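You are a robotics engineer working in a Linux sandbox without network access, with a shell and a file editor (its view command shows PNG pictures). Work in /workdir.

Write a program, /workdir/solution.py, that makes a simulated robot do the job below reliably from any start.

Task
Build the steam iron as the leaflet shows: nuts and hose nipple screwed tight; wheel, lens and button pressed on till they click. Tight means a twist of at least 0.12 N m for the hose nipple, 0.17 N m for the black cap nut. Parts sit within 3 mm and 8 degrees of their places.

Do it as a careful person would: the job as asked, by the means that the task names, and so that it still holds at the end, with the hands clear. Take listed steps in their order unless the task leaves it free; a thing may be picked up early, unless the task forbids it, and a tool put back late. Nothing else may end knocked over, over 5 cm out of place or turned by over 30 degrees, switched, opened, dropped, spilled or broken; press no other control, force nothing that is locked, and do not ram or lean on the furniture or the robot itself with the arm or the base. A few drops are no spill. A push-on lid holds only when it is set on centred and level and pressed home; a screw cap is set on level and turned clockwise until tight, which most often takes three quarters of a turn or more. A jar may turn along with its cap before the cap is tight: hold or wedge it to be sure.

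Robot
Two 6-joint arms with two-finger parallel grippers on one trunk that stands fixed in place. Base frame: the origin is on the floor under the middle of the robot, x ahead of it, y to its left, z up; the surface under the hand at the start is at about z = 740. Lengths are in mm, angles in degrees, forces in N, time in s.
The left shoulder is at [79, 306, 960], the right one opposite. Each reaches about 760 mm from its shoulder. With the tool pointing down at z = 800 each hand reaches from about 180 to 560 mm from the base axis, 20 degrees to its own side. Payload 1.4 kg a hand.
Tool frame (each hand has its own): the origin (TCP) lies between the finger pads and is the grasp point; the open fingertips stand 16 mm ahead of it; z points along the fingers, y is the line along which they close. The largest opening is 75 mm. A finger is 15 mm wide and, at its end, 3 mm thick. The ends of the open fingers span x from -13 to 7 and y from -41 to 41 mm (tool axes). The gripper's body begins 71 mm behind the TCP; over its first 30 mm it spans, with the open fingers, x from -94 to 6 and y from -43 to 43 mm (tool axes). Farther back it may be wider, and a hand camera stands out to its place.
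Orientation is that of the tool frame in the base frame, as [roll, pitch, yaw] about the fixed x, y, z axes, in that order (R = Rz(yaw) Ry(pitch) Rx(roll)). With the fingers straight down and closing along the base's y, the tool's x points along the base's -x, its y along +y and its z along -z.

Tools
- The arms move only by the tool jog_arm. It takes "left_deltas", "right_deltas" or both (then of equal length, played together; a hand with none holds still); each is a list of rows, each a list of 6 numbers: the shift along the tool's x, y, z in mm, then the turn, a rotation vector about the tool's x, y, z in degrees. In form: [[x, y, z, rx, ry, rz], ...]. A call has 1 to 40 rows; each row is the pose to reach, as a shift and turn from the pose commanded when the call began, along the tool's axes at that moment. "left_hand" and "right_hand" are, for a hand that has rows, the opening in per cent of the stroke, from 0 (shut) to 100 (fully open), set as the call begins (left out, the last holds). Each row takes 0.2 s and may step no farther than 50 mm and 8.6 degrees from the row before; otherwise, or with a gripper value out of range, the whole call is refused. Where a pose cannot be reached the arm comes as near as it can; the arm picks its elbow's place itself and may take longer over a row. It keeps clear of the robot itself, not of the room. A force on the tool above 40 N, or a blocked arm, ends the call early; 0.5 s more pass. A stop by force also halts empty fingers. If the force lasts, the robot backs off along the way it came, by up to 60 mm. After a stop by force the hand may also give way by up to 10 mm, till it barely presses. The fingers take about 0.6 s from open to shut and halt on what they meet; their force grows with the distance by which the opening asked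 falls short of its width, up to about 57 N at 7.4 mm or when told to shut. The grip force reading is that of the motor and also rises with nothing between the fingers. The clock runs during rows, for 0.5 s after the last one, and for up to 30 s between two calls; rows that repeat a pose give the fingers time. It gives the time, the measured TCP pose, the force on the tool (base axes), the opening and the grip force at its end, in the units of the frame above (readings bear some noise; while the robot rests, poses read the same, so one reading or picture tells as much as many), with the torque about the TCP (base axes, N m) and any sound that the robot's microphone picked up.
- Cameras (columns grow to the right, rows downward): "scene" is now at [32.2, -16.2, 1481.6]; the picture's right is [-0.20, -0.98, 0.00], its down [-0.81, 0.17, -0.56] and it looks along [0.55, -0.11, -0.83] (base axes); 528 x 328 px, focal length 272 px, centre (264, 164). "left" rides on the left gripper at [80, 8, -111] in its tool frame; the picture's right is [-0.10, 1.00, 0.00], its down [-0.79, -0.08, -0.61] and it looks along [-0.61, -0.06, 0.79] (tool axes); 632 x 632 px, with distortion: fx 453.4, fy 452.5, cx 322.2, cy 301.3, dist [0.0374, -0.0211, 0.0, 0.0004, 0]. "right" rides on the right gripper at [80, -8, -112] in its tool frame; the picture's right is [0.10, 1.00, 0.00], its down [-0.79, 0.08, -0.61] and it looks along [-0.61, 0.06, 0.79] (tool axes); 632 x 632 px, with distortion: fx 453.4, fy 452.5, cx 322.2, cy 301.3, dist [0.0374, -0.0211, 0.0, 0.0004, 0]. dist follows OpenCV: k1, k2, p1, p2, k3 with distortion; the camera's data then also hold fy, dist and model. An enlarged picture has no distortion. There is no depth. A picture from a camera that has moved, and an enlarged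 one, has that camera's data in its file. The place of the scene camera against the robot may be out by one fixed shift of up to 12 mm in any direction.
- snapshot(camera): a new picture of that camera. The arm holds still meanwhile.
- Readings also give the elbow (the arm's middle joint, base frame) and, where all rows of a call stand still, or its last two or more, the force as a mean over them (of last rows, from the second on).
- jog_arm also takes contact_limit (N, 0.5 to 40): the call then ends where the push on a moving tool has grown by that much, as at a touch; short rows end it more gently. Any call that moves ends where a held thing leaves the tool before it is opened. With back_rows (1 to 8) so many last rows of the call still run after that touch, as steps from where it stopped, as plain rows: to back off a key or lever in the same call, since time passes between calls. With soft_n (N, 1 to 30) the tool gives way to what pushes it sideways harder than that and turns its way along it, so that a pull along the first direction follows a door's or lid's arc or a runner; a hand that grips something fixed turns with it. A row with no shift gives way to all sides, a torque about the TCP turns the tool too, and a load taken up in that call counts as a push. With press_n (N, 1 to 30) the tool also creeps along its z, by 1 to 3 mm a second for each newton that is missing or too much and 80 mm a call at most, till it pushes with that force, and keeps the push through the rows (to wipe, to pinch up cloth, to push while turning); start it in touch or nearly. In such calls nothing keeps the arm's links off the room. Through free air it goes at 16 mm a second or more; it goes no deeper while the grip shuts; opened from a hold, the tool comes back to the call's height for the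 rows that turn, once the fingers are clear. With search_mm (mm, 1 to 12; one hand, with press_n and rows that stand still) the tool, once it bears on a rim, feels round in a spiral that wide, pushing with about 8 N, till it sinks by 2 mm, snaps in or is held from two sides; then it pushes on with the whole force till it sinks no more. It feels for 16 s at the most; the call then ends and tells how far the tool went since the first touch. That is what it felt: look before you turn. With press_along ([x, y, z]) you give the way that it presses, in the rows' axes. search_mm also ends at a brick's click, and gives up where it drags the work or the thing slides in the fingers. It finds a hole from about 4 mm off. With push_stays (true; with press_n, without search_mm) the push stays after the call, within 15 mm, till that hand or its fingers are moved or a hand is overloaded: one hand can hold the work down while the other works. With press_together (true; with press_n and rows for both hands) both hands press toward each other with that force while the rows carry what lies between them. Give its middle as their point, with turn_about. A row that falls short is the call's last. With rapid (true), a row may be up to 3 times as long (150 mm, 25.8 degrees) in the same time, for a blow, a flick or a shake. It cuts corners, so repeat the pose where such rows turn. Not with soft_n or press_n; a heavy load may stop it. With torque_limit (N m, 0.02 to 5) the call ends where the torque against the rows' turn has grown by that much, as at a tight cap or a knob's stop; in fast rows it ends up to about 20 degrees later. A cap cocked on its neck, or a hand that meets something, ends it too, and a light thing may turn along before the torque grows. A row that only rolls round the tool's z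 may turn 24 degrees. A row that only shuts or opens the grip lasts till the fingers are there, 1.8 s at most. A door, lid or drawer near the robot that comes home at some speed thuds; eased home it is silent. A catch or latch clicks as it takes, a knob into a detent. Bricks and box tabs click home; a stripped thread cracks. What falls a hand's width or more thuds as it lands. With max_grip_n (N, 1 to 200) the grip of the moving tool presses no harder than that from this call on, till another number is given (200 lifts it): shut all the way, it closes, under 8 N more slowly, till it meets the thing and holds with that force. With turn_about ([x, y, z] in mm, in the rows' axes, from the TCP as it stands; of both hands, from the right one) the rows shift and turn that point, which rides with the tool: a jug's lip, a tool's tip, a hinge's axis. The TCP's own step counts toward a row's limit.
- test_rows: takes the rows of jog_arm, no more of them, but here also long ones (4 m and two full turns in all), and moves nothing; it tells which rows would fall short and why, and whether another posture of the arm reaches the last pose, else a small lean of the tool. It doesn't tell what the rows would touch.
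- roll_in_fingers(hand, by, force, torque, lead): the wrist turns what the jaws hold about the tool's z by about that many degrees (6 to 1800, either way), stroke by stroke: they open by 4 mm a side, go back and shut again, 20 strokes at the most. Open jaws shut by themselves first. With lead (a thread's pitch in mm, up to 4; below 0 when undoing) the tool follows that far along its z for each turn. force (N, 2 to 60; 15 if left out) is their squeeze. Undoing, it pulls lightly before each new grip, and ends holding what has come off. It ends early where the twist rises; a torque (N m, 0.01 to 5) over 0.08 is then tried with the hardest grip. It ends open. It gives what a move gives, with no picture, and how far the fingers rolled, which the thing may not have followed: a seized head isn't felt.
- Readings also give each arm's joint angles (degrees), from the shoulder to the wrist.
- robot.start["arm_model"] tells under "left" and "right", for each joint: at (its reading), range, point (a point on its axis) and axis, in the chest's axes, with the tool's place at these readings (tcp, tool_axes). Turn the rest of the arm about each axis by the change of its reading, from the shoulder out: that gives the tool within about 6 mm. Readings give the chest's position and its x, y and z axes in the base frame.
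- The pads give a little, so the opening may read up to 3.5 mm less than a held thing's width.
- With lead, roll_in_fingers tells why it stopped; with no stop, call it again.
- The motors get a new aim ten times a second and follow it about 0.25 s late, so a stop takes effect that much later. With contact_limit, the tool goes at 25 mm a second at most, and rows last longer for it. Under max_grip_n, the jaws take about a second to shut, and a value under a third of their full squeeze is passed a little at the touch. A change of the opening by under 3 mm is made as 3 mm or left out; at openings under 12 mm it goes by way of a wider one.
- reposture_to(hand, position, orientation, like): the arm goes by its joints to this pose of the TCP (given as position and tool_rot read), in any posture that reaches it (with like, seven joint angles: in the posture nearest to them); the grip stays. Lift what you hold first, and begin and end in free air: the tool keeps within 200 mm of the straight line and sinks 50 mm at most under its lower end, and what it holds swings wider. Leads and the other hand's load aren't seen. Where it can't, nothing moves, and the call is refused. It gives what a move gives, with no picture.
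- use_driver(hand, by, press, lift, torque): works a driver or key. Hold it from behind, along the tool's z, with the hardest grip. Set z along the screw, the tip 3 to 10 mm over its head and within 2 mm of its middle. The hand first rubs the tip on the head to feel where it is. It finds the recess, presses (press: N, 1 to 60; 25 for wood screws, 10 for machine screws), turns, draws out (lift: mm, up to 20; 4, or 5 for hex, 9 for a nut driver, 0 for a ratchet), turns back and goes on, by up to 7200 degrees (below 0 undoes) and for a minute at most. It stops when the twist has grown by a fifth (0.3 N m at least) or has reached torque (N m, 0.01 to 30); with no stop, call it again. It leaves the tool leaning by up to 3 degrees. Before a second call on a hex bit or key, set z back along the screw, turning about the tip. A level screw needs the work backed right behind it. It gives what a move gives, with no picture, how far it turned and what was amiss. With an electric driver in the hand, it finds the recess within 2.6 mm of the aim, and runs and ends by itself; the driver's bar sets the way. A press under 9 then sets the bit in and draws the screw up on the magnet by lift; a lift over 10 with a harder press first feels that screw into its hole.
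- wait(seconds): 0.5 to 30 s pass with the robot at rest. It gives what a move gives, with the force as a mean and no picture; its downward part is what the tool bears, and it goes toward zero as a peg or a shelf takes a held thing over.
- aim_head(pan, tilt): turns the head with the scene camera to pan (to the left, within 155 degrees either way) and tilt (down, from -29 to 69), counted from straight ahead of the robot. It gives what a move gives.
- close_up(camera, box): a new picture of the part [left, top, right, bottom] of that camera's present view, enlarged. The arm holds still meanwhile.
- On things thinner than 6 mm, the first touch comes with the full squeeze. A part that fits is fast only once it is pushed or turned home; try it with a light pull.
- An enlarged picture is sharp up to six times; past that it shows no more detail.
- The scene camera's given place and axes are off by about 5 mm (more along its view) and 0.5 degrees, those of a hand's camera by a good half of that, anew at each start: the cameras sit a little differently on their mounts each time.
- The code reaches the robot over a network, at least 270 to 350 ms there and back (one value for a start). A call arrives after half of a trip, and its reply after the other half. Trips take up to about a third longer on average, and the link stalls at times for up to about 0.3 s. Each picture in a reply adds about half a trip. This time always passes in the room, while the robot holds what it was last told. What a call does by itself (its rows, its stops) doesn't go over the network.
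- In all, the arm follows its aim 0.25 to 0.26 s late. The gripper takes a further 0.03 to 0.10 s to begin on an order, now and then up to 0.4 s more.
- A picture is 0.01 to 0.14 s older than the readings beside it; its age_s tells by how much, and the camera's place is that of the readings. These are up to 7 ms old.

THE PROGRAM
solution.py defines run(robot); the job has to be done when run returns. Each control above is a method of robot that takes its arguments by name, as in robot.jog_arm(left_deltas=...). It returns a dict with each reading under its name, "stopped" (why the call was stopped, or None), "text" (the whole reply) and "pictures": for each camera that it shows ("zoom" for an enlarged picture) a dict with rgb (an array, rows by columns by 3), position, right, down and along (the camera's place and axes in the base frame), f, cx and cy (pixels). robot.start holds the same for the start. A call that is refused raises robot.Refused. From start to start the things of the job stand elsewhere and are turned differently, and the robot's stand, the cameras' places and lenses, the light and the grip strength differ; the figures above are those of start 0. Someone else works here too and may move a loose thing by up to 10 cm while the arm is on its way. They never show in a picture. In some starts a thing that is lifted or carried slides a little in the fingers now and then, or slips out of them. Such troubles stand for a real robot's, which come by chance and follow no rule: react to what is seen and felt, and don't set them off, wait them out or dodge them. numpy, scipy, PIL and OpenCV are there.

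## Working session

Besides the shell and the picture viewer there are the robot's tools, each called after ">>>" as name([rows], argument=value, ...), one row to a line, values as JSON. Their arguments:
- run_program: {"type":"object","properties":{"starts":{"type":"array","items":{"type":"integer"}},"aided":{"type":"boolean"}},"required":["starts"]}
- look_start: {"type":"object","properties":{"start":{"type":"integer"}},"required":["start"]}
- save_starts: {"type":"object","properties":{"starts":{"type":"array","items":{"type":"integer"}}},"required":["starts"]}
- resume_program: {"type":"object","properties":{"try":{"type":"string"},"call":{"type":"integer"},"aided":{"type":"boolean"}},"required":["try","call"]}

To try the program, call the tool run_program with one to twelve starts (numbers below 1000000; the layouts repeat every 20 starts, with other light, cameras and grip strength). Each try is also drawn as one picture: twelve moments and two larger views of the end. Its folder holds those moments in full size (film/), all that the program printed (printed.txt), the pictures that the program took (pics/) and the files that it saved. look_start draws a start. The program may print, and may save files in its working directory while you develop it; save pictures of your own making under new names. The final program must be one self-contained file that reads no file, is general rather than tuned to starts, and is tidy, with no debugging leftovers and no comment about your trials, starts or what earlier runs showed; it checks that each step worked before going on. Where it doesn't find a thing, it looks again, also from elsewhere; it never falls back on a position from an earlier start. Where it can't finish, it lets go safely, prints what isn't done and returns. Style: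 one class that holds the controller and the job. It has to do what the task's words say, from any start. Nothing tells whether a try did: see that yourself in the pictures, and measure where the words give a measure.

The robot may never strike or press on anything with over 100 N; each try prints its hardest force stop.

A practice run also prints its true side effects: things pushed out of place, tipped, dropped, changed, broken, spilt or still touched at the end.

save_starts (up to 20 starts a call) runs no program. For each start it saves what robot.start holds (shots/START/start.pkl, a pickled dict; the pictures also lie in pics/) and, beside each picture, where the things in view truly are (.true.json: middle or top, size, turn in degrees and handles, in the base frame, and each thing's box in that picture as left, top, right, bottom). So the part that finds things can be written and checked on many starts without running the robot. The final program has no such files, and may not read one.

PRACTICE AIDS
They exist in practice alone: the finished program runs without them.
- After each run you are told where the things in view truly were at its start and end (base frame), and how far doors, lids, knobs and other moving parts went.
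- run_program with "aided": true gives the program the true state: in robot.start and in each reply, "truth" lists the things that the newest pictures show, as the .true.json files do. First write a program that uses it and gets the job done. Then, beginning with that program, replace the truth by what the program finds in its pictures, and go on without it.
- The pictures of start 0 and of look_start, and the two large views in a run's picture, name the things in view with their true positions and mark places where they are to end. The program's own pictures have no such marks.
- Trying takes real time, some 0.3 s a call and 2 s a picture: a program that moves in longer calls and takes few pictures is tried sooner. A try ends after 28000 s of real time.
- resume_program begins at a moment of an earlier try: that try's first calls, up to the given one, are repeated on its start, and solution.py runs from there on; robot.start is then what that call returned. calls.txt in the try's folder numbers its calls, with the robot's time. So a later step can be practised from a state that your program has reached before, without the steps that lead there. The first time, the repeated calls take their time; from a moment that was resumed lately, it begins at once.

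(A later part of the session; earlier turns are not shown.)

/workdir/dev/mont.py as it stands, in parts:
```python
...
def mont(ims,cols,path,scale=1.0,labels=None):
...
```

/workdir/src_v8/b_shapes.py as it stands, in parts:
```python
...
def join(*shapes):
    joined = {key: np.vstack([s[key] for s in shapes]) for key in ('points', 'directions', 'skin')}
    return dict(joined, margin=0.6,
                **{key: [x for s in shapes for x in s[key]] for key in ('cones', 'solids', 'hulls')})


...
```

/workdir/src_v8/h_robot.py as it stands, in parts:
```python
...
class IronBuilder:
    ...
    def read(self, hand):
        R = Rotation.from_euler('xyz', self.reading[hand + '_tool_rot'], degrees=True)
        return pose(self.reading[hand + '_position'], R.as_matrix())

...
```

>>> run_program(starts=[126,127,128,129,130,131,132,133,134,135,136,137])

```text
start 126: the program ran to its end; ended at 1247 s after 546 calls; force stops 0; side effects: none; picture: runs/024_start126/film.png
truly, at the start (base frame, mm): soleplate middle [588.0, -114.0, 811.0], turned -139.0 degrees; heating element middle [662.0, 270.0, 755.0], turned -84.0 degrees; pressure plate middle [570.0, 271.0, 748.0], turned -84.0 degrees; thermostat middle [791.0, 192.0, 763.0], turned -16.0 degrees; thermal fuse middle [594.0, 155.0, 754.0], turned -84.0 degrees; steel cover middle [674.0, -435.0, 771.0], turned -94.0 degrees; cork handle middle [566.0, -403.0, 758.0], turned -94.0 degrees; white spacer middle [497.0, 311.0, 752.0], turned -84.0 degrees; handle post middle [490.0, -342.0, 766.0], turned -94.0 degrees; washer middle [469.0, -466.0, 753.0], turned -94.0 degrees; white spacer middle [442.0, 306.0, 752.0], turned -84.0 degrees; handle post middle [486.0, -402.0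, 766.0], turned -94.0 degrees; black cap nut middle [447.0, 231.0, 753.0], turned 96.0 degrees; black cap nut middle [455.0, 156.0, 753.0], turned 96.0 degrees; thermostat wheel middle [525.0, 143.0, 751.0], turned 96.0 degrees; yellow lamp lens middle [508.0, 207.0, 750.0], turned 96.0 degrees
truly, at the end (base frame, mm): soleplate middle [425.0, -61.0, 811.0], turned -90.0 degrees; heating element middle [426.0, -75.0, 765.0], turned -89.0 degrees; pressure plate middle [425.0, -73.0, 767.0], turned -90.0 degrees; thermostat middle [481.0, 40.0, 763.0], turned -6.0 degrees; thermal fuse middle [506.0, -18.0, 751.0], turned -159.0 degrees; steel cover middle [674.0, -435.0, 771.0], turned -94.0 degrees; cork handle middle [566.0, -403.0, 758.0], turned -94.0 degrees; handle post middle [490.0, -342.0, 766.0], turned -94.0 degrees; handle post middle [486.0, -402.0, 766.0], turned -94.0 degrees; black cap nut middle [447.0, 231.0, 753.0], turned 96.0 degrees; black cap nut middle [455.0, 156.0, 753.0], turned 96.0 degrees; thermostat wheel middle [524.0, 143.0, 751.0], turned 96.0 degrees; hose nipple middle [553.0, -523.0, 758.0], turned 86.0 degrees
Setback: the fingers did not get down to the soleplate
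Setback: the soleplate or the fuse is not seen where it was
Setback: the soleplate or the fuse is not seen where it was
Setback: the soleplate or the fuse is not seen where it was
Setback: the soleplate or the fuse is not seen where it was
Setback: the soleplate or the fuse is not seen where it was
Setback: the soleplate or the fuse is not seen where it was
Setback: the soleplate or the fuse is not seen where it was
Not done: fuse, thermostat, spacer, spacer, cover, wheel, lens, nipple, post, post, handle, washer, washer, nut, nut, button

start 127: the program ran to its end; ended at 2462 s after 1259 calls; force stops 0; side effects: none; picture: runs/024_start127/film.png
truly, at the start (base frame, mm): soleplate middle [518.0, 86.0, 811.0], turned -96.0 degrees; heating element middle [555.0, 468.0, 755.0], turned -90.0 degrees; pressure plate middle [463.0, 479.0, 748.0], turned -90.0 degrees; thermal fuse middle [475.0, 361.0, 754.0], turned -90.0 degrees; steel cover middle [574.0, -211.0, 771.0], turned -90.0 degrees; cork handle middle [464.0, -185.0, 758.0], turned -90.0 degrees; handle post middle [385.0, -129.0, 766.0], turned -90.0 degrees; washer middle [371.0, -254.0, 753.0], turned -90.0 degrees; handle post middle [384.0, -189.0, 766.0], turned -90.0 degrees; washer middle [371.0, -306.0, 753.0], turned -90.0 degrees; black cap nut middle [337.0, 451.0, 753.0], turned 90.0 degrees; black cap nut middle [337.0, 376.0, 753.0], turned 90.0 degrees; thermostat wheel middle [405.0, 356.0, 751.0], turned 90.0 degrees; yellow lamp lens middle [395.0, 421.0, 750.0], turned 90.0 degrees; hose nipple middle [459.0, -306.0, 758.0], turned 90.0 degrees; iron cover tray middle [489.0, -215.0, 748.0], turned -90.0 degrees
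truly, at the end (base frame, mm): soleplate middle [373.0, 45.0, 811.0], turned -135.0 degrees; steel cover middle [373.0, 44.0, 782.0], turned -136.0 degrees; cork handle middle [371.0, 43.0, 859.0], turned -135.0 degrees; handle post middle [399.0, 70.0, 822.0], turned -69.0 degrees; black cap nut middle [398.0, 70.0, 879.0], turned -151.0 degrees; black cap nut middle [331.0, 2.0, 879.0], turned -56.0 degrees; thermostat wheel middle [365.0, 35.0, 808.0], turned 47.0 degrees; yellow lamp lens middle [415.0, 85.0, 806.0], turned 101.0 degrees; hose nipple middle [341.0, -35.0, 814.0], turned 34.0 degrees; red steam button middle [418.0, 89.0, 873.0], turned 53.0 degrees; iron element tray middle [455.0, 436.0, 748.0], turned -90.0 degrees
Setback: the spacer did not go on
The iron is built.

start 128: the program ran to its end; ended at 2347 s after 1096 calls; force stops 0; side effects: none; picture: runs/024_start128/film.png
truly, at the start (base frame, mm): soleplate middle [462.0, -10.0, 811.0], turned 18.0 degrees; heating element middle [521.0, 313.0, 755.0], turned -90.0 degrees; pressure plate middle [416.0, 295.0, 748.0], turned -88.0 degrees; thermostat middle [606.0, 164.0, 763.0], turned 96.0 degrees; thermal fuse middle [433.0, 178.0, 754.0], turned -87.0 degrees; steel cover middle [493.0, -335.0, 771.0], turned -90.0 degrees; cork handle middle [383.0, -310.0, 758.0], turned -90.0 degrees; white spacer middle [346.0, 339.0, 752.0], turned -88.0 degrees; handle post middle [303.0, -255.0, 766.0], turned -90.0 degrees; white spacer middle [291.0, 337.0, 752.0], turned -88.0 degrees; handle post middle [303.0, -315.0, 766.0], turned -90.0 degrees; black cap nut middle [291.0, 262.0, 753.0], turned 92.0 degrees; black cap nut middle [294.0, 187.0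, 753.0], turned 92.0 degrees; thermostat wheel middle [363.0, 170.0, 751.0], turned 92.0 degrees; yellow lamp lens middle [350.0, 234.0, 750.0], turned 92.0 degrees; hose nipple middle [379.0, -432.0, 758.0], turned 90.0 degrees
truly, at the end (base frame, mm): soleplate middle [350.0, 23.0, 811.0], turned -151.0 degrees; steel cover middle [349.0, 22.0, 782.0], turned -152.0 degrees; cork handle middle [347.0, 21.0, 859.0], turned -151.0 degrees; handle post middle [381.0, 40.0, 822.0], turned 178.0 degrees; handle post middle [298.0, -6.0, 822.0], turned -113.0 degrees; washer middle [298.0, -6.0, 868.0], turned -62.0 degrees; black cap nut middle [381.0, 40.0, 879.0], turned 137.0 degrees; black cap nut middle [298.0, -7.0, 879.0], turned -1.0 degrees; thermostat wheel middle [339.0, 17.0, 808.0], turned -40.0 degrees; yellow lamp lens middle [401.0, 50.0, 806.0], turned 161.0 degrees; hose nipple middle [297.0, -46.0, 814.0], turned 53.0 degrees; red steam button middle [404.0, 53.0, 875.0], turned -128.0 degrees; iron cover tray middle [408.0, -339.0, 748.0], turned -90.0 degrees
Setback: the left arm was stopped: stopped in row 5 (left hand): the held thing left the tool; the commanded pose is now the measured one
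Setback: the nut is not seen where it was
The iron is built.

start 129: the program ran to its end; ended at 2142 s after 1048 calls; force stops 0; side effects: none; picture: runs/024_start129/film.png
truly, at the start (base frame, mm): soleplate middle [379.0, 88.0, 811.0], turned -142.0 degrees; heating element middle [474.0, 388.0, 755.0], turned -90.0 degrees; pressure plate middle [382.0, 399.0, 748.0], turned -90.0 degrees; thermostat middle [553.0, 377.0, 763.0], turned 43.0 degrees; thermal fuse middle [394.0, 281.0, 754.0], turned -90.0 degrees; steel cover middle [455.0, -246.0, 771.0], turned -90.0 degrees; cork handle middle [345.0, -221.0, 758.0], turned -90.0 degrees; handle post middle [265.0, -165.0, 766.0], turned -90.0 degrees; handle post middle [265.0, -225.0, 766.0], turned -90.0 degrees; black cap nut middle [256.0, 371.0, 753.0], turned 90.0 degrees; black cap nut middle [256.0, 296.0, 753.0], turned 90.0 degrees; thermostat wheel middle [324.0, 276.0, 751.0], turned 90.0 degrees; yellow lamp lens middle [314.0, 341.0, 750.0], turned 90.0 degrees; hose nipple middle [340.0, -342.0, 758.0], turned 90.0 degrees; red steam button middle [314.0, 396.0, 750.0], turned 90.0 degrees; iron element tray middle [374.0, 356.0, 748.0], turned -90.0 degrees
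truly, at the end (base frame, mm): soleplate middle [379.0, 87.0, 811.0], turned -143.0 degrees; steel cover middle [379.0, 86.0, 782.0], turned -144.0 degrees; cork handle middle [377.0, 85.0, 859.0], turned -143.0 degrees; handle post middle [331.0, 51.0, 822.0], turned 168.0 degrees; handle post middle [407.0, 109.0, 822.0], turned -110.0 degrees; black cap nut middle [331.0, 51.0, 879.0], turned -162.0 degrees; black cap nut middle [407.0, 108.0, 879.0], turned 26.0 degrees; thermostat wheel middle [370.0, 79.0, 808.0], turned 39.0 degrees; yellow lamp lens middle [426.0, 121.0, 806.0], turned 108.0 degrees; hose nipple middle [336.0, 12.0, 814.0], turned 42.0 degrees; red steam button middle [429.0, 125.0, 873.0], turned 62.0 degrees; iron element tray middle [374.0, 356.0, 748.0], turned -90.0 degrees; iron cover tray middle [370.0, -250.0, 748.0], turned -90.0 degrees
Setback: the seat of the cover cannot be reached with this hold
The iron is built.

start 130: the program ran to its end; ended at 2116 s after 1026 calls; force stops 0; side effects: none; picture: runs/024_start130/film.png
truly, at the start (base frame, mm): soleplate middle [421.0, 92.0, 811.0], turned -161.0 degrees; heating element middle [556.0, 469.0, 755.0], turned -86.0 degrees; pressure plate middle [463.0, 473.0, 748.0], turned -86.0 degrees; thermostat middle [703.0, 383.0, 763.0], turned -137.0 degrees; thermal fuse middle [484.0, 357.0, 754.0], turned -86.0 degrees; steel cover middle [571.0, -157.0, 771.0], turned -90.0 degrees; cork handle middle [461.0, -131.0, 758.0], turned -90.0 degrees; handle post middle [382.0, -76.0, 766.0], turned -90.0 degrees; washer middle [368.0, -201.0, 753.0], turned -90.0 degrees; handle post middle [381.0, -136.0, 766.0], turned -90.0 degrees; washer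 middle [368.0, -253.0, 753.0], turned -90.0 degrees; black cap nut middle [340.0, 436.0, 753.0], turned 94.0 degrees; black cap nut middle [345.0, 362.0, 753.0], turned 94.0 degrees; thermostat wheel middle [414.0, 347.0, 751.0], turned 94.0 degrees; yellow lamp lens middle [400.0, 411.0, 750.0], turned 94.0 degrees; hose nipple middle [456.0, -253.0, 758.0], turned 90.0 degrees
truly, at the end (base frame, mm): soleplate middle [403.0, 83.0, 811.0], turned -149.0 degrees; steel cover middle [402.0, 82.0, 782.0], turned -150.0 degrees; cork handle middle [400.0, 81.0, 859.0], turned -148.0 degrees; handle post middle [433.0, 102.0, 822.0], turned 178.0 degrees; black cap nut middle [433.0, 102.0, 879.0], turned 32.0 degrees; black cap nut middle [352.0, 53.0, 878.0], turned 136.0 degrees; thermostat wheel middle [394.0, 76.0, 808.0], turned 36.0 degrees; hose nipple middle [352.0, 13.0, 814.0], turned 16.0 degrees; red steam button middle [455.0, 116.0, 874.0], turned 42.0 degrees; iron element tray middle [458.0, 430.0, 748.0], turned -86.0 degrees
The iron is built.

start 131: the program ran to its end; ended at 640 s after 293 calls; force stops 0; side effects: none; picture: runs/024_start131/film.png
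truly, at the start (base frame, mm): soleplate middle [498.0, 19.0, 811.0], turned 154.0 degrees; heating element middle [610.0, 309.0, 755.0], turned -88.0 degrees; pressure plate middle [518.0, 317.0, 748.0], turned -88.0 degrees; thermal fuse middle [533.0, 200.0, 754.0], turned -88.0 degrees; steel cover middle [582.0, -232.0, 771.0], turned 89.0 degrees; cork handle middle [500.0, -222.0, 758.0], turned -90.0 degrees; handle post middle [421.0, -166.0, 766.0], turned -90.0 degrees; washer middle [407.0, -291.0, 753.0], turned -90.0 degrees; handle post middle [420.0, -226.0, 766.0], turned -90.0 degrees; washer middle [407.0, -343.0, 753.0], turned -90.0 degrees; black cap nut middle [393.0, 286.0, 753.0], turned 92.0 degrees; black cap nut middle [395.0, 211.0, 753.0], turned 92.0 degrees; thermostat wheel middle [463.0, 193.0, 751.0], turned 92.0 degrees; yellow lamp lens middle [452.0, 258.0, 750.0], turned 92.0 degrees; hose nipple middle [495.0, -343.0, 758.0], turned 90.0 degrees; red steam button middle [450.0, 313.0, 750.0], turned 92.0 degrees
truly, at the end (base frame, mm): soleplate middle [378.0, 8.0, 811.0], turned -92.0 degrees; heating element middle [570.0, -15.0, 751.0], turned -153.0 degrees; pressure plate middle [516.0, 317.0, 748.0], turned -89.0 degrees; thermostat middle [527.0, 449.0, 763.0], turned 128.0 degrees; steel cover middle [582.0, -232.0, 771.0], turned 89.0 degrees; cork handle middle [500.0, -222.0, 758.0], turned -90.0 degrees; handle post middle [421.0, -166.0, 766.0], turned -90.0 degrees; washer middle [407.0, -291.0, 753.0], turned -90.0 degrees; handle post middle [420.0, -226.0, 766.0], turned -90.0 degrees; washer middle [407.0, -343.0, 753.0], turned -90.0 degrees; black cap nut middle [391.0, 287.0, 753.0], turned 91.0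 degrees; black cap nut middle [393.0, 212.0, 753.0], turned 91.0 degrees; thermostat wheel middle [461.0, 194.0, 751.0], turned 91.0 degrees; hose nipple middle [495.0, -343.0, 758.0], turned 90.0 degrees
Setback: the left arm was stopped: stopped in row 16 (left hand): the held thing left the tool; the commanded pose is now the measured one
Setback: the fingers did not get down to the element
Setback: the fingers did not get down to the element
Setback: the fingers did not get down to the element
Setback: the fingers did not get down to the element
Setback: the fingers did not get down to the element
Setback: the fingers did not get down to the element
Not done: element, plate, fuse, thermostat, spacer, spacer, cover, wheel, lens, nipple, post, post, handle, washer, washer, nut, nut, button

start 132: the program ran to its end; ended at 2220 s after 1127 calls; force stops 0; side effects: none; picture: runs/024_start132/film.png
truly, at the start (base frame, mm): soleplate middle [441.0, 33.0, 811.0], turned -111.0 degrees; heating element middle [530.0, 387.0, 755.0], turned -90.0 degrees; pressure plate middle [438.0, 398.0, 748.0], turned -90.0 degrees; thermal fuse middle [450.0, 280.0, 754.0], turned -90.0 degrees; steel cover middle [512.0, -261.0, 771.0], turned -95.0 degrees; cork handle middle [404.0, -227.0, 758.0], turned -95.0 degrees; handle post middle [329.0, -166.0, 766.0], turned -95.0 degrees; washer middle [306.0, -289.0, 753.0], turned -95.0 degrees; handle post middle [324.0, -225.0, 766.0], turned -95.0 degrees; washer middle [302.0, -341.0, 753.0], turned -95.0 degrees; black cap nut middle [312.0, 370.0, 753.0], turned 90.0 degrees; black cap nut middle [312.0, 295.0, 753.0], turned 90.0 degrees; thermostat wheel middle [380.0, 275.0, 751.0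], turned 90.0 degrees; yellow lamp lens middle [370.0, 340.0, 750.0], turned 90.0 degrees; hose nipple middle [390.0, -348.0, 758.0], turned 85.0 degrees; red steam button middle [370.0, 395.0, 750.0], turned 90.0 degrees
truly, at the end (base frame, mm): soleplate middle [318.0, 13.0, 811.0], turned -91.0 degrees; steel cover middle [318.0, 12.0, 782.0], turned -92.0 degrees; cork handle middle [318.0, 10.0, 859.0], turned -92.0 degrees; handle post middle [316.0, -47.0, 822.0], turned -156.0 degrees; washer middle [418.0, 27.0, 741.0], turned -42.0 degrees; handle post middle [319.0, 48.0, 822.0], turned -133.0 degrees; washer middle [319.0, 48.0, 868.0], turned 0.0 degrees; black cap nut middle [312.0, 370.0, 753.0], turned 90.0 degrees; black cap nut middle [312.0, 295.0, 753.0], turned 90.0 degrees; thermostat wheel middle [318.0, 0.0, 808.0], turned -84.0 degrees; yellow lamp lens middle [320.0, 71.0, 807.0], turned 163.0 degrees; hose nipple middle [350.0, -67.0, 814.0], turned 6.0 degrees; iron element tray middle [430.0, 355.0, 748.0], turned -90.0 degrees
Setback: the soleplate or the nipple is not seen where it was
Setback: the soleplate or the nipple is not seen where it was
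Setback: the soleplate or the washer is not seen where it was
Setback: the soleplate or the washer is not seen where it was
Setback: the washer was missed
Setback: the soleplate or the washer is not seen where it was
Setback: the soleplate or the washer is not seen where it was
Setback: the soleplate or the washer is not seen where it was
Setback: the soleplate or the washer is not seen where it was
Not done: washer, nut, nut, button

start 133: the program ran to its end; ended at 2391 s after 1080 calls; force stops 0; side effects: none; picture: runs/024_start133/film.png
truly, at the start (base frame, mm): soleplate middle [487.0, 47.0, 811.0], turned 5.0 degrees; heating element middle [623.0, 361.0, 755.0], turned -90.0 degrees; pressure plate middle [531.0, 372.0, 748.0], turned -90.0 degrees; thermostat middle [763.0, 393.0, 763.0], turned 50.0 degrees; steel cover middle [590.0, -248.0, 771.0], turned -87.0 degrees; cork handle middle [479.0, -228.0, 758.0], turned -87.0 degrees; white spacer middle [464.0, 420.0, 752.0], turned -90.0 degrees; handle post middle [396.0, -177.0, 766.0], turned -87.0 degrees; washer middle [390.0, -303.0, 753.0], turned -87.0 degrees; white spacer middle [409.0, 421.0, 752.0], turned -90.0 degrees; handle post middle [400.0, -237.0, 766.0], turned -87.0 degrees; washer middle [393.0, -355.0, 753.0], turned -87.0 degrees; black cap nut middle [405.0, 346.0, 753.0], turned 90.0 degrees; black cap nut middle [405.0, 271.0, 753.0], turned 90.0 degrees; thermostat wheel middle [472.0, 250.0, 751.0], turned 90.0 degrees; hose nipple middle [481.0, -350.0, 758.0], turned 93.0 degrees
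truly, at the end (base frame, mm): soleplate middle [374.0, 4.0, 811.0], turned -91.0 degrees; steel cover middle [374.0, 4.0, 782.0], turned -92.0 degrees; cork handle middle [373.0, 0.0, 859.0], turned -91.0 degrees; handle post middle [374.0, 39.0, 822.0], turned -95.0 degrees; handle post middle [372.0, -56.0, 822.0], turned -150.0 degrees; black cap nut middle [372.0, -56.0, 879.0], turned 164.0 degrees; black cap nut middle [374.0, 39.0, 879.0], turned -164.0 degrees; thermostat wheel middle [375.0, -8.0, 808.0], turned 13.0 degrees; yellow lamp lens middle [376.0, 63.0, 806.0], turned 170.0 degrees; hose nipple middle [406.0, -76.0, 814.0], turned 67.0 degrees; red steam button middle [374.0, 66.0, 873.0], turned 78.0 degrees
Setback: the element is not seen where it was
The iron is built.

start 134: the program ran to its end; ended at 2083 s after 999 calls; force stops 0; side effects: none; picture: runs/024_start134/film.png
truly, at the start (base frame, mm): soleplate middle [431.0, -16.0, 811.0], turned -15.0 degrees; heating element middle [515.0, 366.0, 755.0], turned -94.0 degrees; pressure plate middle [424.0, 382.0, 748.0], turned -94.0 degrees; thermostat middle [586.0, 323.0, 763.0], turned -28.0 degrees; steel cover middle [501.0, -253.0, 771.0], turned -90.0 degrees; cork handle middle [390.0, -228.0, 758.0], turned -90.0 degrees; white spacer middle [359.0, 434.0, 752.0], turned -94.0 degrees; handle post middle [310.0, -173.0, 766.0], turned -90.0 degrees; washer middle [298.0, -299.0, 753.0], turned -90.0 degrees; white spacer middle [304.0, 437.0, 752.0], turned -94.0 degrees; handle post middle [310.0, -233.0, 766.0], turned -90.0 degrees; washer middle [298.0, -351.0, 753.0], turned -90.0 degrees; black cap nut middle [296.0, 363.0, 753.0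], turned 86.0 degrees; black cap nut middle [291.0, 288.0, 753.0], turned 86.0 degrees; thermostat wheel middle [358.0, 264.0, 751.0], turned 86.0 degrees; yellow lamp lens middle [352.0, 329.0, 750.0], turned 86.0 degrees
truly, at the end (base frame, mm): soleplate middle [380.0, 16.0, 811.0], turned -158.0 degrees; steel cover middle [380.0, 16.0, 782.0], turned -159.0 degrees; cork handle middle [377.0, 15.0, 859.0], turned -158.0 degrees; black cap nut middle [325.0, -7.0, 879.0], turned -100.0 degrees; black cap nut middle [413.0, 29.0, 879.0], turned 16.0 degrees; thermostat wheel middle [370.0, 11.0, 808.0], turned 112.0 degrees; hose nipple middle [320.0, -45.0, 814.0], turned 23.0 degrees; red steam button middle [437.0, 39.0, 873.0], turned 55.0 degrees; iron element tray middle [413.0, 340.0, 748.0], turned -94.0 degrees
Setback: the spacer is not seen where it was
The iron is built.

start 135: the program ran to its end; ended at 2370 s after 1138 calls; force stops 0; side effects: none; picture: runs/024_start135/film.png
truly, at the start (base frame, mm): soleplate middle [363.0, -16.0, 811.0], turned -65.0 degrees; heating element middle [483.0, 408.0, 755.0], turned -86.0 degrees; pressure plate middle [371.0, 391.0, 748.0], turned -85.0 degrees; thermostat middle [511.0, 250.0, 767.0], turned 85.0 degrees; thermal fuse middle [393.0, 275.0, 754.0], turned -85.0 degrees; steel cover middle [475.0, -295.0, 771.0], turned -88.0 degrees; cork handle middle [364.0, -273.0, 758.0], turned -88.0 degrees; white spacer middle [300.0, 433.0, 752.0], turned -85.0 degrees; handle post middle [282.0, -220.0, 766.0], turned -88.0 degrees; washer middle [273.0, -345.0, 753.0], turned -88.0 degrees; white spacer middle [245.0, 428.0, 752.0], turned -85.0 degrees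; handle post middle [284.0, -280.0, 766.0], turned -88.0 degrees; black cap nut middle [248.0, 353.0, 753.0], turned 95.0 degrees; black cap nut middle [254.0, 279.0, 753.0], turned 95.0 degrees; thermostat wheel middle [323.0, 264.0, 751.0], turned 95.0 degrees; yellow lamp lens middle [308.0, 328.0, 750.0], turned 95.0 degrees
truly, at the end (base frame, mm): soleplate middle [291.0, 70.0, 811.0], turned -92.0 degrees; steel cover middle [291.0, 68.0, 782.0], turned -93.0 degrees; cork handle middle [290.0, 65.0, 859.0], turned -91.0 degrees; handle post middle [291.0, 105.0, 822.0], turned -140.0 degrees; handle post middle [289.0, 10.0, 822.0], turned -119.0 degrees; black cap nut middle [292.0, 105.0, 879.0], turned 46.0 degrees; black cap nut middle [289.0, 10.0, 879.0], turned 33.0 degrees; thermostat wheel middle [291.0, 56.0, 808.0], turned -82.0 degrees; yellow lamp lens middle [294.0, 127.0, 806.0], turned 119.0 degrees; hose nipple middle [322.0, -12.0, 814.0], turned 166.0 degrees; red steam button middle [292.0, 131.0, 873.0], turned 70.0 degrees; iron element tray middle [367.0, 348.0, 748.0], turned -85.0 degrees
Setback: something keeps the fuse from its seat
Setback: the thermostat is not seen where it was
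The iron is built.

start 136: the program ran to its end; ended at 2131 s after 1034 calls; force stops 0; side effects: none; picture: runs/024_start136/film.png
truly, at the start (base frame, mm): soleplate middle [545.0, 32.0, 811.0], turned -90.0 degrees; heating element middle [633.0, 386.0, 755.0], turned -97.0 degrees; pressure plate middle [543.0, 407.0, 748.0], turned -97.0 degrees; thermostat middle [640.0, 243.0, 767.0], turned 99.0 degrees; steel cover middle [589.0, -227.0, 771.0], turned -87.0 degrees; cork handle middle [478.0, -208.0, 758.0], turned -87.0 degrees; white spacer middle [481.0, 462.0, 752.0], turned -97.0 degrees; handle post middle [395.0, -156.0, 766.0], turned -87.0 degrees; washer middle [388.0, -282.0, 753.0], turned -87.0 degrees; white spacer middle [427.0, 469.0, 752.0], turned -97.0 degrees; handle post middle [398.0, -216.0, 766.0], turned -87.0 degrees; washer middle [391.0, -334.0, 753.0], turned -87.0 degrees; black cap nut middle [415.0, 395.0, 753.0], turned 83.0 degrees; black cap nut middle [406.0, 320.0, 753.0], turned 83.0 degrees; thermostat wheel middle [471.0, 292.0, 751.0], turned 83.0 degrees; yellow lamp lens middle [469.0, 358.0, 750.0], turned 83.0 degrees
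truly, at the end (base frame, mm): soleplate middle [372.0, 18.0, 811.0], turned -91.0 degrees; steel cover middle [373.0, 16.0, 782.0], turned -92.0 degrees; cork handle middle [372.0, 15.0, 859.0], turned -91.0 degrees; handle post middle [373.0, 53.0, 822.0], turned -51.0 degrees; handle post middle [371.0, -42.0, 822.0], turned -142.0 degrees; black cap nut middle [371.0, -42.0, 879.0], turned 153.0 degrees; black cap nut middle [373.0, 53.0, 879.0], turned -134.0 degrees; thermostat wheel middle [373.0, 5.0, 808.0], turned 94.0 degrees; yellow lamp lens middle [375.0, 75.0, 806.0], turned 100.0 degrees; hose nipple middle [405.0, -63.0, 814.0], turned 67.0 degrees; red steam button middle [373.0, 80.0, 873.0], turned 69.0 degrees
Setback: the cover was missed
The iron is built.

start 137: the program ran to its end; ended at 2058 s after 967 calls; force stops 1, the hardest at 40 N; side effects: none; picture: runs/024_start137/film.png
truly, at the start (base frame, mm): soleplate middle [440.0, 59.0, 811.0], turned -71.0 degrees; heating element middle [517.0, 409.0, 755.0], turned -82.0 degrees; pressure plate middle [424.0, 406.0, 748.0], turned -82.0 degrees; thermostat middle [515.0, 259.0, 767.0], turned 16.0 degrees; steel cover middle [500.0, -247.0, 771.0], turned -87.0 degrees; cork handle middle [389.0, -227.0, 758.0], turned -87.0 degrees; handle post middle [306.0, -176.0, 766.0], turned -87.0 degrees; washer middle [299.0, -301.0, 753.0], turned -87.0 degrees; handle post middle [309.0, -235.0, 766.0], turned -87.0 degrees; washer middle [302.0, -353.0, 753.0], turned -87.0 degrees; black cap nut middle [304.0, 360.0, 753.0], turned 98.0 degrees; black cap nut middle [315.0, 286.0, 753.0], turned 98.0 degrees; thermostat wheel middle [385.0, 276.0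, 751.0], turned 98.0 degrees; yellow lamp lens middle [366.0, 339.0, 750.0], turned 98.0 degrees; hose nipple middle [390.0, -349.0, 758.0], turned 93.0 degrees; red steam button middle [358.0, 393.0, 750.0], turned 98.0 degrees
truly, at the end (base frame, mm): soleplate middle [375.0, 56.0, 811.0], turned -136.0 degrees; steel cover middle [375.0, 55.0, 782.0], turned -137.0 degrees; cork handle middle [371.0, 53.0, 859.0], turned -137.0 degrees; handle post middle [401.0, 80.0, 822.0], turned 140.0 degrees; black cap nut middle [400.0, 80.0, 879.0], turned -162.0 degrees; black cap nut middle [332.0, 14.0, 879.0], turned -155.0 degrees; thermostat wheel middle [367.0, 46.0, 808.0], turned -119.0 degrees; yellow lamp lens middle [418.0, 95.0, 806.0], turned 114.0 degrees; hose nipple middle [341.0, -23.0, 814.0], turned 60.0 degrees; red steam button middle [419.0, 98.0, 873.0], turned 63.0 degrees; iron element tray middle [423.0, 362.0, 748.0], turned -82.0 degrees
The iron is built.
```

```bash
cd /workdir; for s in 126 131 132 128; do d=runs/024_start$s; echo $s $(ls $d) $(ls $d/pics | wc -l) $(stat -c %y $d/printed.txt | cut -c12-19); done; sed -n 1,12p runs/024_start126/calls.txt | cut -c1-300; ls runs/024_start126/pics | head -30
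```

```text
126 calls.txt film film.png pics printed.txt solution.py 540 12:18:20
131 calls.txt film film.png pics printed.txt solution.py 204 12:00:17
132 calls.txt film film.png pics printed.txt solution.py 1120 12:59:56
128 calls.txt film film.png pics printed.txt solution.py 762 13:20:24
1 1.3 s jog_arm
2 2.5 s jog_arm
3 3.8 s jog_arm
4 5.0 s jog_arm
5 8.9 s jog_arm
6 13.1 s jog_arm
7 14.6 s aim_head
8 15.0 s snapshot
9 15.6 s close_up
10 16.2 s close_up
11 16.8 s close_up
12 17.4 s close_up
000_left.json
000_left.png
000_right.json
000_right.png
000_scene.json
000_scene.png
010_scene.json
010_scene.png
011_zoom.json
011_zoom.png
012_zoom.json
012_zoom.png
013_zoom.json
013_zoom.png
014_zoom.json
014_zoom.png
015_zoom.json
015_zoom.png
016_zoom.json
016_zoom.png
017_zoom.json
017_zoom.png
018_zoom.json
018_zoom.png
021_right.json
021_right.png
023_right.json
023_right.png
039_scene.json
039_scene.png
```

View /workdir/runs/024_start126/film.png

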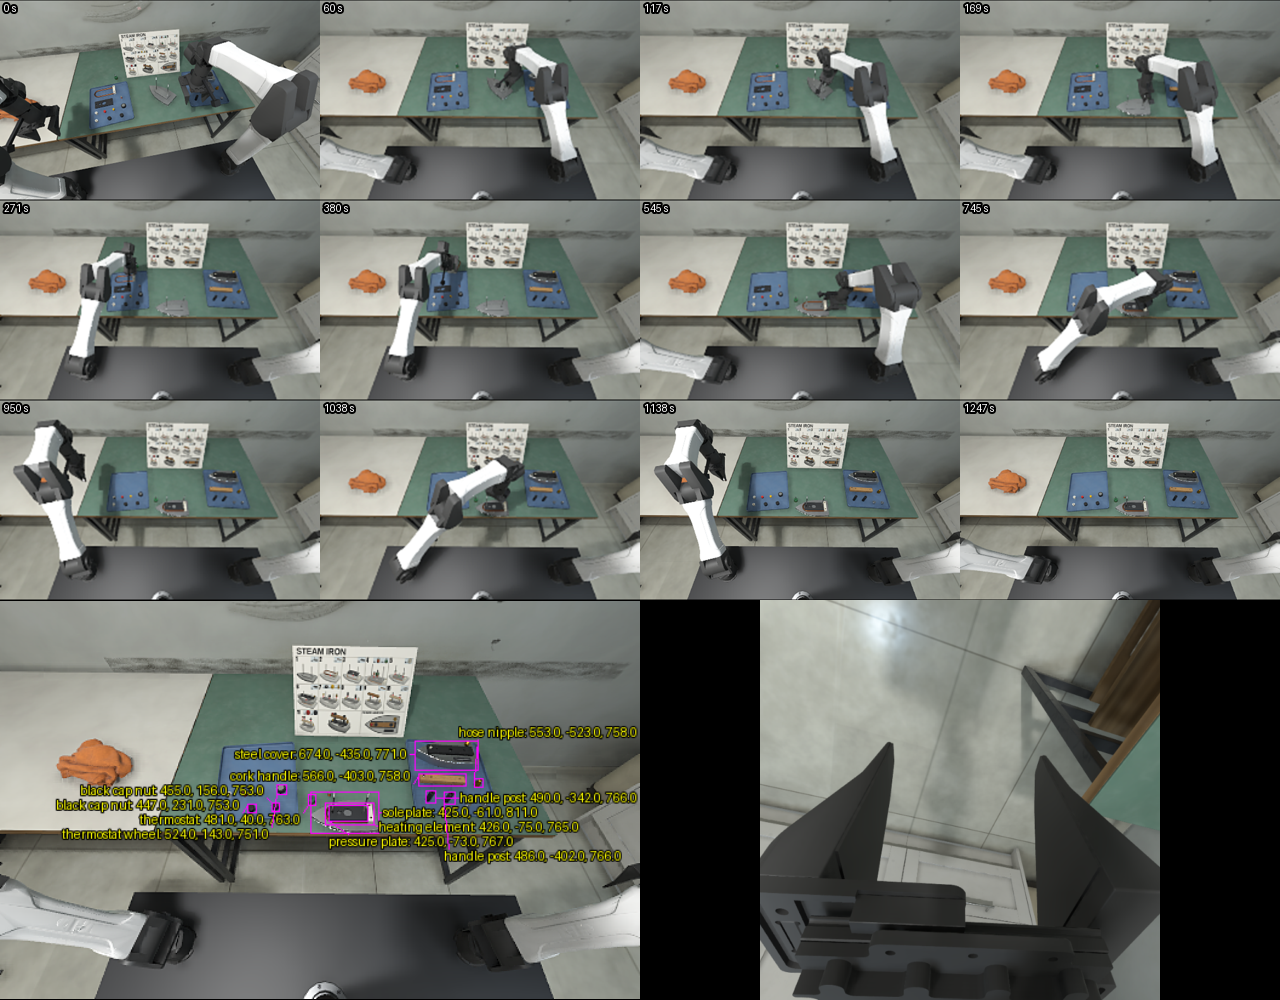

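```bash
cd /workdir; cat src/z_dev.py; cat res.sh; cat dev/show.py
```

```text
# ---- development only
import pickle, time, traceback
np.set_printoptions(precision=2, suppress=True, linewidth=220)


_make_view, _fit = make_view, fit
LAST = {}


def make_view(picture, frame):
    return dict(_make_view(picture, frame), source={k: v for k, v in picture.items() if k != 'rgb'})


def fit(frames, shapes, sights, free, searches=()):
    LAST.update(frames=frames, sights=sights, free=free, searches=searches, time=time.time())
    return _fit(frames, shapes, sights, free, searches)


class Dev(IronBuilder):
    pictures = 0
    count = 0
    calls = 0

    def __init__(self, robot):
        self.file = open('log.txt', 'w')
        super().__init__(robot)

    def log(self, *words):
        def show(w):
            if isinstance(w, np.ndarray) and w.shape == (6,):
                return str(np.r_[w[:3], np.degrees(w[3:])])
            return '%.2f' % w if isinstance(w, float) else str(w)
        print('%6.1f c%d' % (self.reading['clock'], self.calls), *map(show, words), file=self.file, flush=True)
        if words[0] in ('check', 'stroke') or words[:2] == ('hover', 'cover'):
            self.truth()

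    known = None

    def truth(self):
        things = self.known['things'] if isinstance(self.known, dict) else self.known or []
        for sole in [t for t in things if t['name'] == 'soleplate']:
            back = inverse(level(sole['centre'], np.radians(sole['yaw'])))
            words = ['%s %s z%s t%s y%s' % (t['name'].split()[-1], apply(back, t['centre'])[:2].round(1), [z - 740 for z in t['foot_top_z']], t.get('tilt'), t['yaw'])
                     for t in things if t is not sole and (np.abs(apply(back, t['centre'])[:2]) < (110, 55)).all()]
            self.log('   truth', sole['centre'], sole['yaw'], ' | '.join(words))

    def call(self, tool, **arguments):
        reply = super().call(tool, **arguments)
        self.calls += 1
        if reply.get('truth'):
            self.known = reply['truth']
        for picture in reply.get('pictures', {}).values():
            picture['index'] = self.pictures
            self.pictures += 1
        if 'left_position' in reply:
            text = [l for l in reply['text'].split('\n') if not l.startswith(('stops so far', 'left_', 'right_', 'clock', 'chest', 'head pan', 'left joints allow', 'right joints allow'))]
            if text and TALK:
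                self.log('   text', tool, ' | '.join(text)[:400])
        return reply

    def drive(self, hand, goals, *a, **k):
        reply = super().drive(hand, goals, *a, **k)
        self.log('   drive', hand, len(goals), 'left deg', np.degrees(goals[-1] - self.angles[hand]).round(2).tolist(),
                 'mm', gap(self.read(hand), forward(hand, goals[-1]))[:3], 'F', list(map(float, self.reading[hand + '_ft_force'])), 'w', self.width(hand), 'q', np.degrees(self.angles[hand]).round().astype(int).tolist())
        return reply

    def note(self, hand, frames, shapes, sights, support, shares):
        self.count += 1
        views = list({id(v): v for v, _ in sights}.values())
        tiles, ids, spent = [], [id(v) for v in views], time.time() - LAST['time']
        pickle.dump(dict(frames=LAST['frames'], free=LAST['free'], hand=hand, width=self.width(hand), names=list(self.shapes), fitted=frames,
                         views=[(v['source'], v['frame']) for v in views], sights=[(ids.index(id(v)), n) for v, n in sights],
                         searches=[(ids.index(id(v)), n) for v, n in LAST['searches'] if id(v) in ids]), open('look%03d.pkl' % self.count, 'wb'))
        for view in views:
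            im = np.ascontiguousarray((255 * (view['image'].clip(0, 255) / 255) ** 0.7).astype('u1'))
            for v, name in sights:
                if v is view:
                    edges = model_edges(frames, shapes, view, name)
                    if len(edges[0]):
                        uv, normal, _, _ = edge_geometry(frames, view, name, *edges)
                        o, c = edge_candidates(view, uv, normal, 3)
                        for (u, w), ok in zip(uv, ((np.abs(o) < 1.5) * c).max(1) > 0.05):
                            cv2.circle(im, (int(u * 16), int(w * 16)), 13, (0, 255, 0) if ok else (255, 0, 255), -1, cv2.LINE_AA, 4)
            tiles.append(np.pad(im, ((0, 632 - im.shape[0]), (0, 0), (0, 0))) if im.shape[0] < 632 else im[:632])
        if tiles:
            cv2.imwrite('look%03d.jpg' % self.count, np.hstack(tiles)[..., ::-1], [1, 85])
        self.log('  look %d' % self.count, '%.1fs' % spent, np.array(shares), hand, 'hand moved', gap(self.frames[hand][1], frames[hand][1]),
                 ' '.join('%s%d:%.2f/%d' % (n[:4], [id(x) for x in views].index(id(v)), s, c) for (v, n), (s, c) in zip(sights, support) if c > 8))
        for name in self.carried(hand):
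            self.log('     load moved', gap(frames[hand][1] @ self.frames[name][1], world_pose(frames, name)))

    kept = 0

    def keep(self, hand, name, views, guesses, prior):
        self.kept += 1
        pickle.dump(dict(frames=self.frames, names=list(self.shapes), hand=hand, name=name, guesses=guesses, prior=prior, known=self.known,
                         views=[(v['source'], v['frame']) for v in views]), open('exam%02d.pkl' % self.kept, 'wb'))

    def truth_of(self, name):
        things = self.known['things'] if isinstance(self.known, dict) else self.known or []
        key = {'plate': 'pressure plate', 'handle': 'cork handle', 'fuse': 'fuse', 'cover': 'cover', 'nut': 'nut'}.get(kind_of(name), kind_of(name))
        self.log('   truly', [(t['centre'], t.get('tilt'), t['yaw'], t['foot_top_z']) for t in things if key in t['name']])

    def drop_test(self):
        rng = np.random.default_rng(int(abs(self.robot.start['left_position'][0]) * 10))
        self.find_mounts()
        self.survey()
        self.shift_iron()
        for kind in [DROPS[k] for k in rng.permutation(len(DROPS))][:NDROP]:
            try:
                name = [n for n in self.loose() if kind_of(n) == kind][0]
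                taking = self.takings(name)
                costs = {hand: taking[hand] + 2 * rng.random(taking[hand].shape) for hand in SIDE}
                cost, hand, hold, spin = min((c.min(), hand, *np.unravel_index(c.argmin(), c.shape)) for hand, c in costs.items())
                self.log('DROP TEST', name, cost, hand, hold)
                if cost > 12:
                    continue
                self.take(hand, name, hold, spin)
                goal = self.tool(hand)
                goal = pose(np.r_[(self.where(IRON)[:2, 3] - self.where(name)[:2, 3]) * rng.uniform(0, 0.9), rng.uniform(60, 170)]) @ goal
                goal = self.aloft(hand, nudged(goal, np.r_[0, 0, 0, np.radians(rng.normal(0, 7 if kind in LONG else 14, 3))]), 0)
                self.travel(hand, goal)
                self.jog(hand, [self.command[hand]] * 2, 75)
                self.trouble_at = self.tool(hand)[:3, 3]
                self.friction[hand], self.friction_doubt[hand] = self.unladen.pop(hand)
                self.forget(name)
                others = [n for n in self.loose() if kind_of(n) == kind]
                self.survey()
                self.truth_of(name)
                self.begin()
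                for n in [n for n in self.loose() if kind_of(n) == kind and n not in self.disturbed]:
                    self.frames[n] = ('elsewhere', self.frames[n][1])
                    self.frames['elsewhere'] = (None, np.eye(4))
                self.log('RECOVERED', self.part_for(KINDS.index(kind)))
                self.truth_of(name)
            except (RuntimeError, self.robot.Refused) as trouble:
                self.log('SETBACK', trouble)
                self.free_hands()
                self.put_aside()
            for n in self.shapes:
                if self.frames[n][0] == 'elsewhere':
                    self.frames[n] = (None, self.frames[n][1])
            self.survey() if name not in self.shapes else 0
        for hand in SIDE:
            self.park(hand)

    def choose_station(self):
        t = time.time()
        T = super().choose_station()
        now = self.where(IRON)
        self.log('station', now[:2, 3], np.degrees(yaw_of(now)), '->', T[:2, 3], np.degrees(yaw_of(T)), 'edge', self.edge[0, 3], time.time() - t)
        return T

    def find_mounts(self):
        if not self.robot.start['clock']:
            return super().find_mounts()
        import base64, zlib
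        state = min((pickle.loads(zlib.decompress(base64.b64decode(x))) for x in STATES),
                    key=lambda state: np.abs(np.array(state['key']) - [self.reading[h + '_position'] for h in SIDE]).max())
        self.__dict__.update(state)
        if 'station' not in state and self.done:
            self.station = level((0, 0, 0), 0) if FLAT else self.where(IRON)
        self.shapes = {name: SHAPES[kind_of(name)] for name in state['names']}
        self.fixtures = [((ROBOT, TRAY, LEAFLET, RIB)[k], T) for k, T in state['fix']]
        self.known = None
        self.log('resumed', np.array(state['key']) - [self.reading[h + '_position'] for h in SIDE])

    def begin(self):
        index = self.done
        if getattr(self, 'saved', None) != self.calls:
            self.saved = self.calls
            state = {k: v for k, v in self.__dict__.items() if k not in ('robot', 'file', 'shapes', 'fixtures', 'views', 'reading', 'known')}
            state['names'] = list(self.shapes)
            state['fix'] = [([ROBOT, TRAY, LEAFLET, RIB].index(s) if 0 else [id(x) for x in (ROBOT, TRAY, LEAFLET, RIB)].index(id(s)), T) for s, T in self.fixtures]
            state['views'] = {c: {k: v[k] for k in ('f', 'centre', 'frame', 'size')} for c, v in self.views.items()}
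            state['key'] = [list(self.reading[h + '_position']) for h in SIDE]
            pickle.dump(state, open('state_%02d_c%d.pkl' % (index, self.calls), 'wb'))
            if index >= STOP_AT:
                raise ZeroDivisionError('stop')


TALK, STOP_AT, FLAT, DROPS, NDROP = True, 99, False, (), 4


def run(robot):
    job = Dev(robot)
    try:
        job.drop_test() if DROPS else job.build()
    except Exception as trouble:
        job.log(traceback.format_exc())
        print('FAILED at step', job.done, repr(trouble)[:150])
#!/bin/bash
# ./res.sh "python text" run:start:step ...   -> dev build with those states embedded
cd /workdir; ./mk.sh "$1"; shift
python3 - "$@" <<'P'
import sys,glob,base64,zlib
out=[]
for a in sys.argv[1:]:
    r,s,k=a.split(':')
    f=sorted(glob.glob(f'runs/{int(r):03d}_start{s}/state_{int(k):02d}_c*.pkl'),key=lambda f:int(f.split('_c')[-1][:-4]))[-1]; print(f)
    out.append(base64.b64encode(zlib.compress(open(f,'rb').read())).decode())
open('solution.py','a').write('\nSTATES = %r\n'%out)
P
# show.py out_scale cols run:look ...   -> /tmp/a.png
import sys,glob,cv2; sys.path.insert(0,'/workdir/dev')
from mont import mont
scale,cols=float(sys.argv[1]),int(sys.argv[2]); ims=[]; lab=[]
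for a in sys.argv[3:]:
    run,s,ks=a.split(':')
    for k in ks.split(','):
        ims.append(cv2.imread(f'/workdir/runs/{int(run):03d}_start{s}/look{int(k):03d}.jpg')[...,::-1]); lab.append(f'{s}:{k}')
mont(ims,cols,'/tmp/a.png',scale,lab)
```

```bash
cd /workdir; cat dev/mont.py; python3 - <<'EOF'
import glob,os,json
for s in (126,):
    fs=sorted(glob.glob(f'runs/024_start{s}/pics/*.png'))
    print(' '.join(os.path.basename(f)[:-4].replace('_zoom','z').replace('_scene','S').replace('_left','L').replace('_right','R') for f in fs))
print(open('runs/024_start126/pics/021_right.json').read())
EOF
awk '{printf "%s:%s%s ",$1,substr($4,1,2),($4=="aim_head"?"("$2")":"")}' runs/024_start126/calls.txt | cut -c1500-4500
```

```text
import numpy as np, cv2
def mont(ims,cols,path,scale=1.0,labels=None):
    h=max(i.shape[0] for i in ims); w=max(i.shape[1] for i in ims)
    rows=(len(ims)+cols-1)//cols
    W=np.zeros((rows*h,cols*w,3),np.uint8)
    for k,im in enumerate(ims):
        im=np.ascontiguousarray(im).copy()
        if labels: cv2.putText(im,str(labels[k]),(4,18),0,0.6,(255,255,0),2)
        W[k//cols*h:k//cols*h+im.shape[0],k%cols*w:k%cols*w+im.shape[1]]=im
    if scale!=1: W=cv2.resize(W,None,fx=scale,fy=scale,interpolation=cv2.INTER_AREA if scale<1 else cv2.INTER_CUBIC)
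    cv2.imwrite(path,W[:,:,::-1])
000L 000R 000S 010S 011z 012z 013z 014z 015z 016z 017z 018z 021R 023R 039S 040z 041z 042z 043z 044z 045z 046z 047z 050R 052R 074R 076R 094R 098L 102S 103z 104z 105z 106z 107z 108z 109z 110z 113L 114z 115z 116L 118z 119z 121L 124L 126L 137L 147L 148z 149z 150L 151z 152z 155L 163L 164z 165z 169L 170z 171z 186L 187z 188z 191L 197L 199L 202L 209L 216L 220R 230R 234R 235z 236z 242R 243z 244z 250R 252z 253z 256R 257z 258z 262R 263z 264z 268L 274L 279L 280z 281z 285L 286z 287z 292L 293z 294z 297L 305L 306L 307z 308z 311S 312z 313z 314z 315z 316z 317z 318z 319z 321L 327L 330S 331z 332z 333z 334z 335z 336z 337z 338z 340L 346L 347L 349z 350z 353S 354z 355z 356z 357z 358z 359z 360z 361z 363L 368L 371S 372z 373z 374z 375z 376z 377z 378z 379z 381R 382z 383z 384R 385z 386z 389L 396L 397L 398z 399z 402S 403z 404z 405z 406z 407z 408z 409z 410z 412L 417L 420S 421z 422z 423z 424z 425z 426z 427z 428z 430L 432L 439L 440L 441z 442z 446S 447z 448z 449z 450z 451z 452z 453z 454z 456L 461L 464S 465z 466z 467z 468z 469z 470z 471z 472z 474R 475z 476z 477R 478z 479z 482L 489L 490L 491z 492z 495S 496z 497z 498z 499z 500z 501z 502z 503z 505L 510L 513S 514z 515z 516z 517z 518z 519z 520z 521z 523L 525L 531L 532L 533z 534z 537S 538z 539z 540z 541z 542z 543z 544z 545z 547L 552L 555S 556z 557z 558z 559z 560z 561z 562z 563z 565L 567L 574L 575L 576z 577z 580L 586L
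{"position": [449.2, -84.2, 1054.5], "right": [0.6915, 0.7196, 0.0635], "down": [0.3926, -0.4482, 0.8031], "along": [0.6063, -0.5305, -0.5924], "f": 453.4, "cx": 322.2, "cy": 301.3, "fy": 452.5, "dist": [0.0374, -0.0211, 0.0, 0.0004, 0], "model": "radial", "age_s": 0.042}
 228:jo 229:sn 230:cl 231:cl 232:jo 233:jo 234:sn 235:jo 236:jo 237:jo 238:jo 239:jo 240:sn 241:jo 242:jo 243:jo 244:jo 245:sn 246:cl 247:cl 248:jo 249:jo 250:sn 251:cl 252:cl 253:jo 254:jo 255:jo 256:jo 257:sn 258:cl 259:cl 260:jo 261:jo 262:sn 263:jo 264:jo 265:jo 266:jo 267:jo 268:jo 269:sn 270:sn 271:cl 272:cl 273:jo 274:ai(671.3) 275:sn 276:cl 277:cl 278:cl 279:cl 280:cl 281:cl 282:cl 283:cl 284:jo 285:sn 286:jo 287:jo 288:jo 289:jo 290:jo 291:sn 292:jo 293:ai(706.8) 294:sn 295:cl 296:cl 297:cl 298:cl 299:cl 300:cl 301:cl 302:cl 303:jo 304:sn 305:jo 306:jo 307:jo 308:jo 309:jo 310:sn 311:sn 312:cl 313:cl 314:jo 315:ai(758.0) 316:sn 317:cl 318:cl 319:cl 320:cl 321:cl 322:cl 323:cl 324:cl 325:jo 326:sn 327:jo 328:jo 329:jo 330:jo 331:sn 332:jo 333:ai(791.7) 334:sn 335:cl 336:cl 337:cl 338:cl 339:cl 340:cl 341:cl 342:cl 343:jo 344:sn 345:cl 346:cl 347:sn 348:cl 349:cl 350:jo 351:jo 352:sn 353:jo 354:jo 355:jo 356:jo 357:jo 358:sn 359:sn 360:cl 361:cl 362:jo 363:ai(864.0) 364:sn 365:cl 366:cl 367:cl 368:cl 369:cl 370:cl 371:cl 372:cl 373:jo 374:sn 375:jo 376:jo 377:jo 378:jo 379:sn 380:jo 381:ai(897.5) 382:sn 383:cl 384:cl 385:cl 386:cl 387:cl 388:cl 389:cl 390:cl 391:jo 392:sn 393:jo 394:sn 395:jo 396:jo 397:jo 398:jo 399:jo 400:jo 401:sn 402:sn 403:cl 404:cl 405:jo 406:ai(951.4) 407:sn 408:cl 409:cl 410:cl 411:cl 412:cl 413:cl 414:cl 415:cl 416:jo 417:sn 418:jo 419:jo 420:jo 421:jo 422:sn 423:jo 424:ai(984.5) 425:sn 426:cl 427:cl 428:cl 429:cl 430:cl 431:cl 432:cl 433:cl 434:jo 435:sn 436:cl 437:cl 438:sn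 439:cl 440:cl 441:jo 442:jo 443:sn 444:jo 445:jo 446:jo 447:jo 448:jo 449:sn 450:sn 451:cl 452:cl 453:jo 454:ai(1054.5) 455:sn 456:cl 457:cl 458:cl 459:cl 460:cl 461:cl 462:cl 463:cl 464:jo 465:sn 466:jo 467:jo 468:jo 469:jo 470:sn 471:jo 472:ai(1086.2) 473:sn 474:cl 475:cl 476:cl 477:cl 478:cl 479:cl 480:cl 481:cl 482:jo 483:sn 484:jo 485:sn 486:jo 487:jo 488:jo 489:jo 490:jo 491:sn 492:sn 493:cl 494:cl 495:jo 496:ai(1137.2) 497:sn 498:cl 499:cl 500:cl 501:cl 502:cl 503:cl 504:cl 505:cl 506:jo 507:sn 508:jo 509:jo 510:jo 511:jo 512:sn 513:jo 514:ai(1170.8) 515:sn 516:cl 517:cl 518:cl 519:cl 520:cl 521:cl 522:cl 523:cl 524:jo 525:sn 526:jo 527:sn 528:jo 529:jo 530:jo 531:jo 532:jo 533:jo 534:sn 535:sn 536:cl 537:cl 538:jo 539:jo 540:sn 541:jo 542:jo 543:jo 544:jo 545:sn 546:jo 
```

```bash
cd /workdir; cat > dev/pics.py <<'EOF'
# pics.py scale cols run:start:n,n,n -> /tmp/a.png ; with no numbers lists the pictures
import sys,glob,os,cv2,numpy as np; sys.path.insert(0,'/workdir/dev')
from mont import mont
scale,cols=float(sys.argv[1]),int(sys.argv[2]); ims=[]; lab=[]
for a in sys.argv[3:]:
    run,s,ks=a.split(':'); d=f'/workdir/runs/{int(run):03d}_start{s}/pics/'
    if not ks:
        fs=sorted(glob.glob(d+'*.png'),key=lambda f:int(os.path.basename(f).split('_')[0]))
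        print(' '.join(os.path.basename(f)[:-4].replace('_scene','S').replace('_left','L').replace('_right','R') if 'zoom' not in f else 'z' for f in fs).replace(' z','z')); continue
    for k in ks.split(','):
        im=cv2.imread(glob.glob(d+f'{int(k):03d}_*.png')[0])[...,::-1]
        ims.append((255*(im/255.)**0.75).astype(np.uint8)); lab.append(f'{s}:{k}')
if ims: mont(ims,cols,'/tmp/a.png',scale,lab)
EOF
python3 dev/pics.py 0.62 4 24:126:297,306,307,308,340,347,349,350
```

```text
(no output)
```

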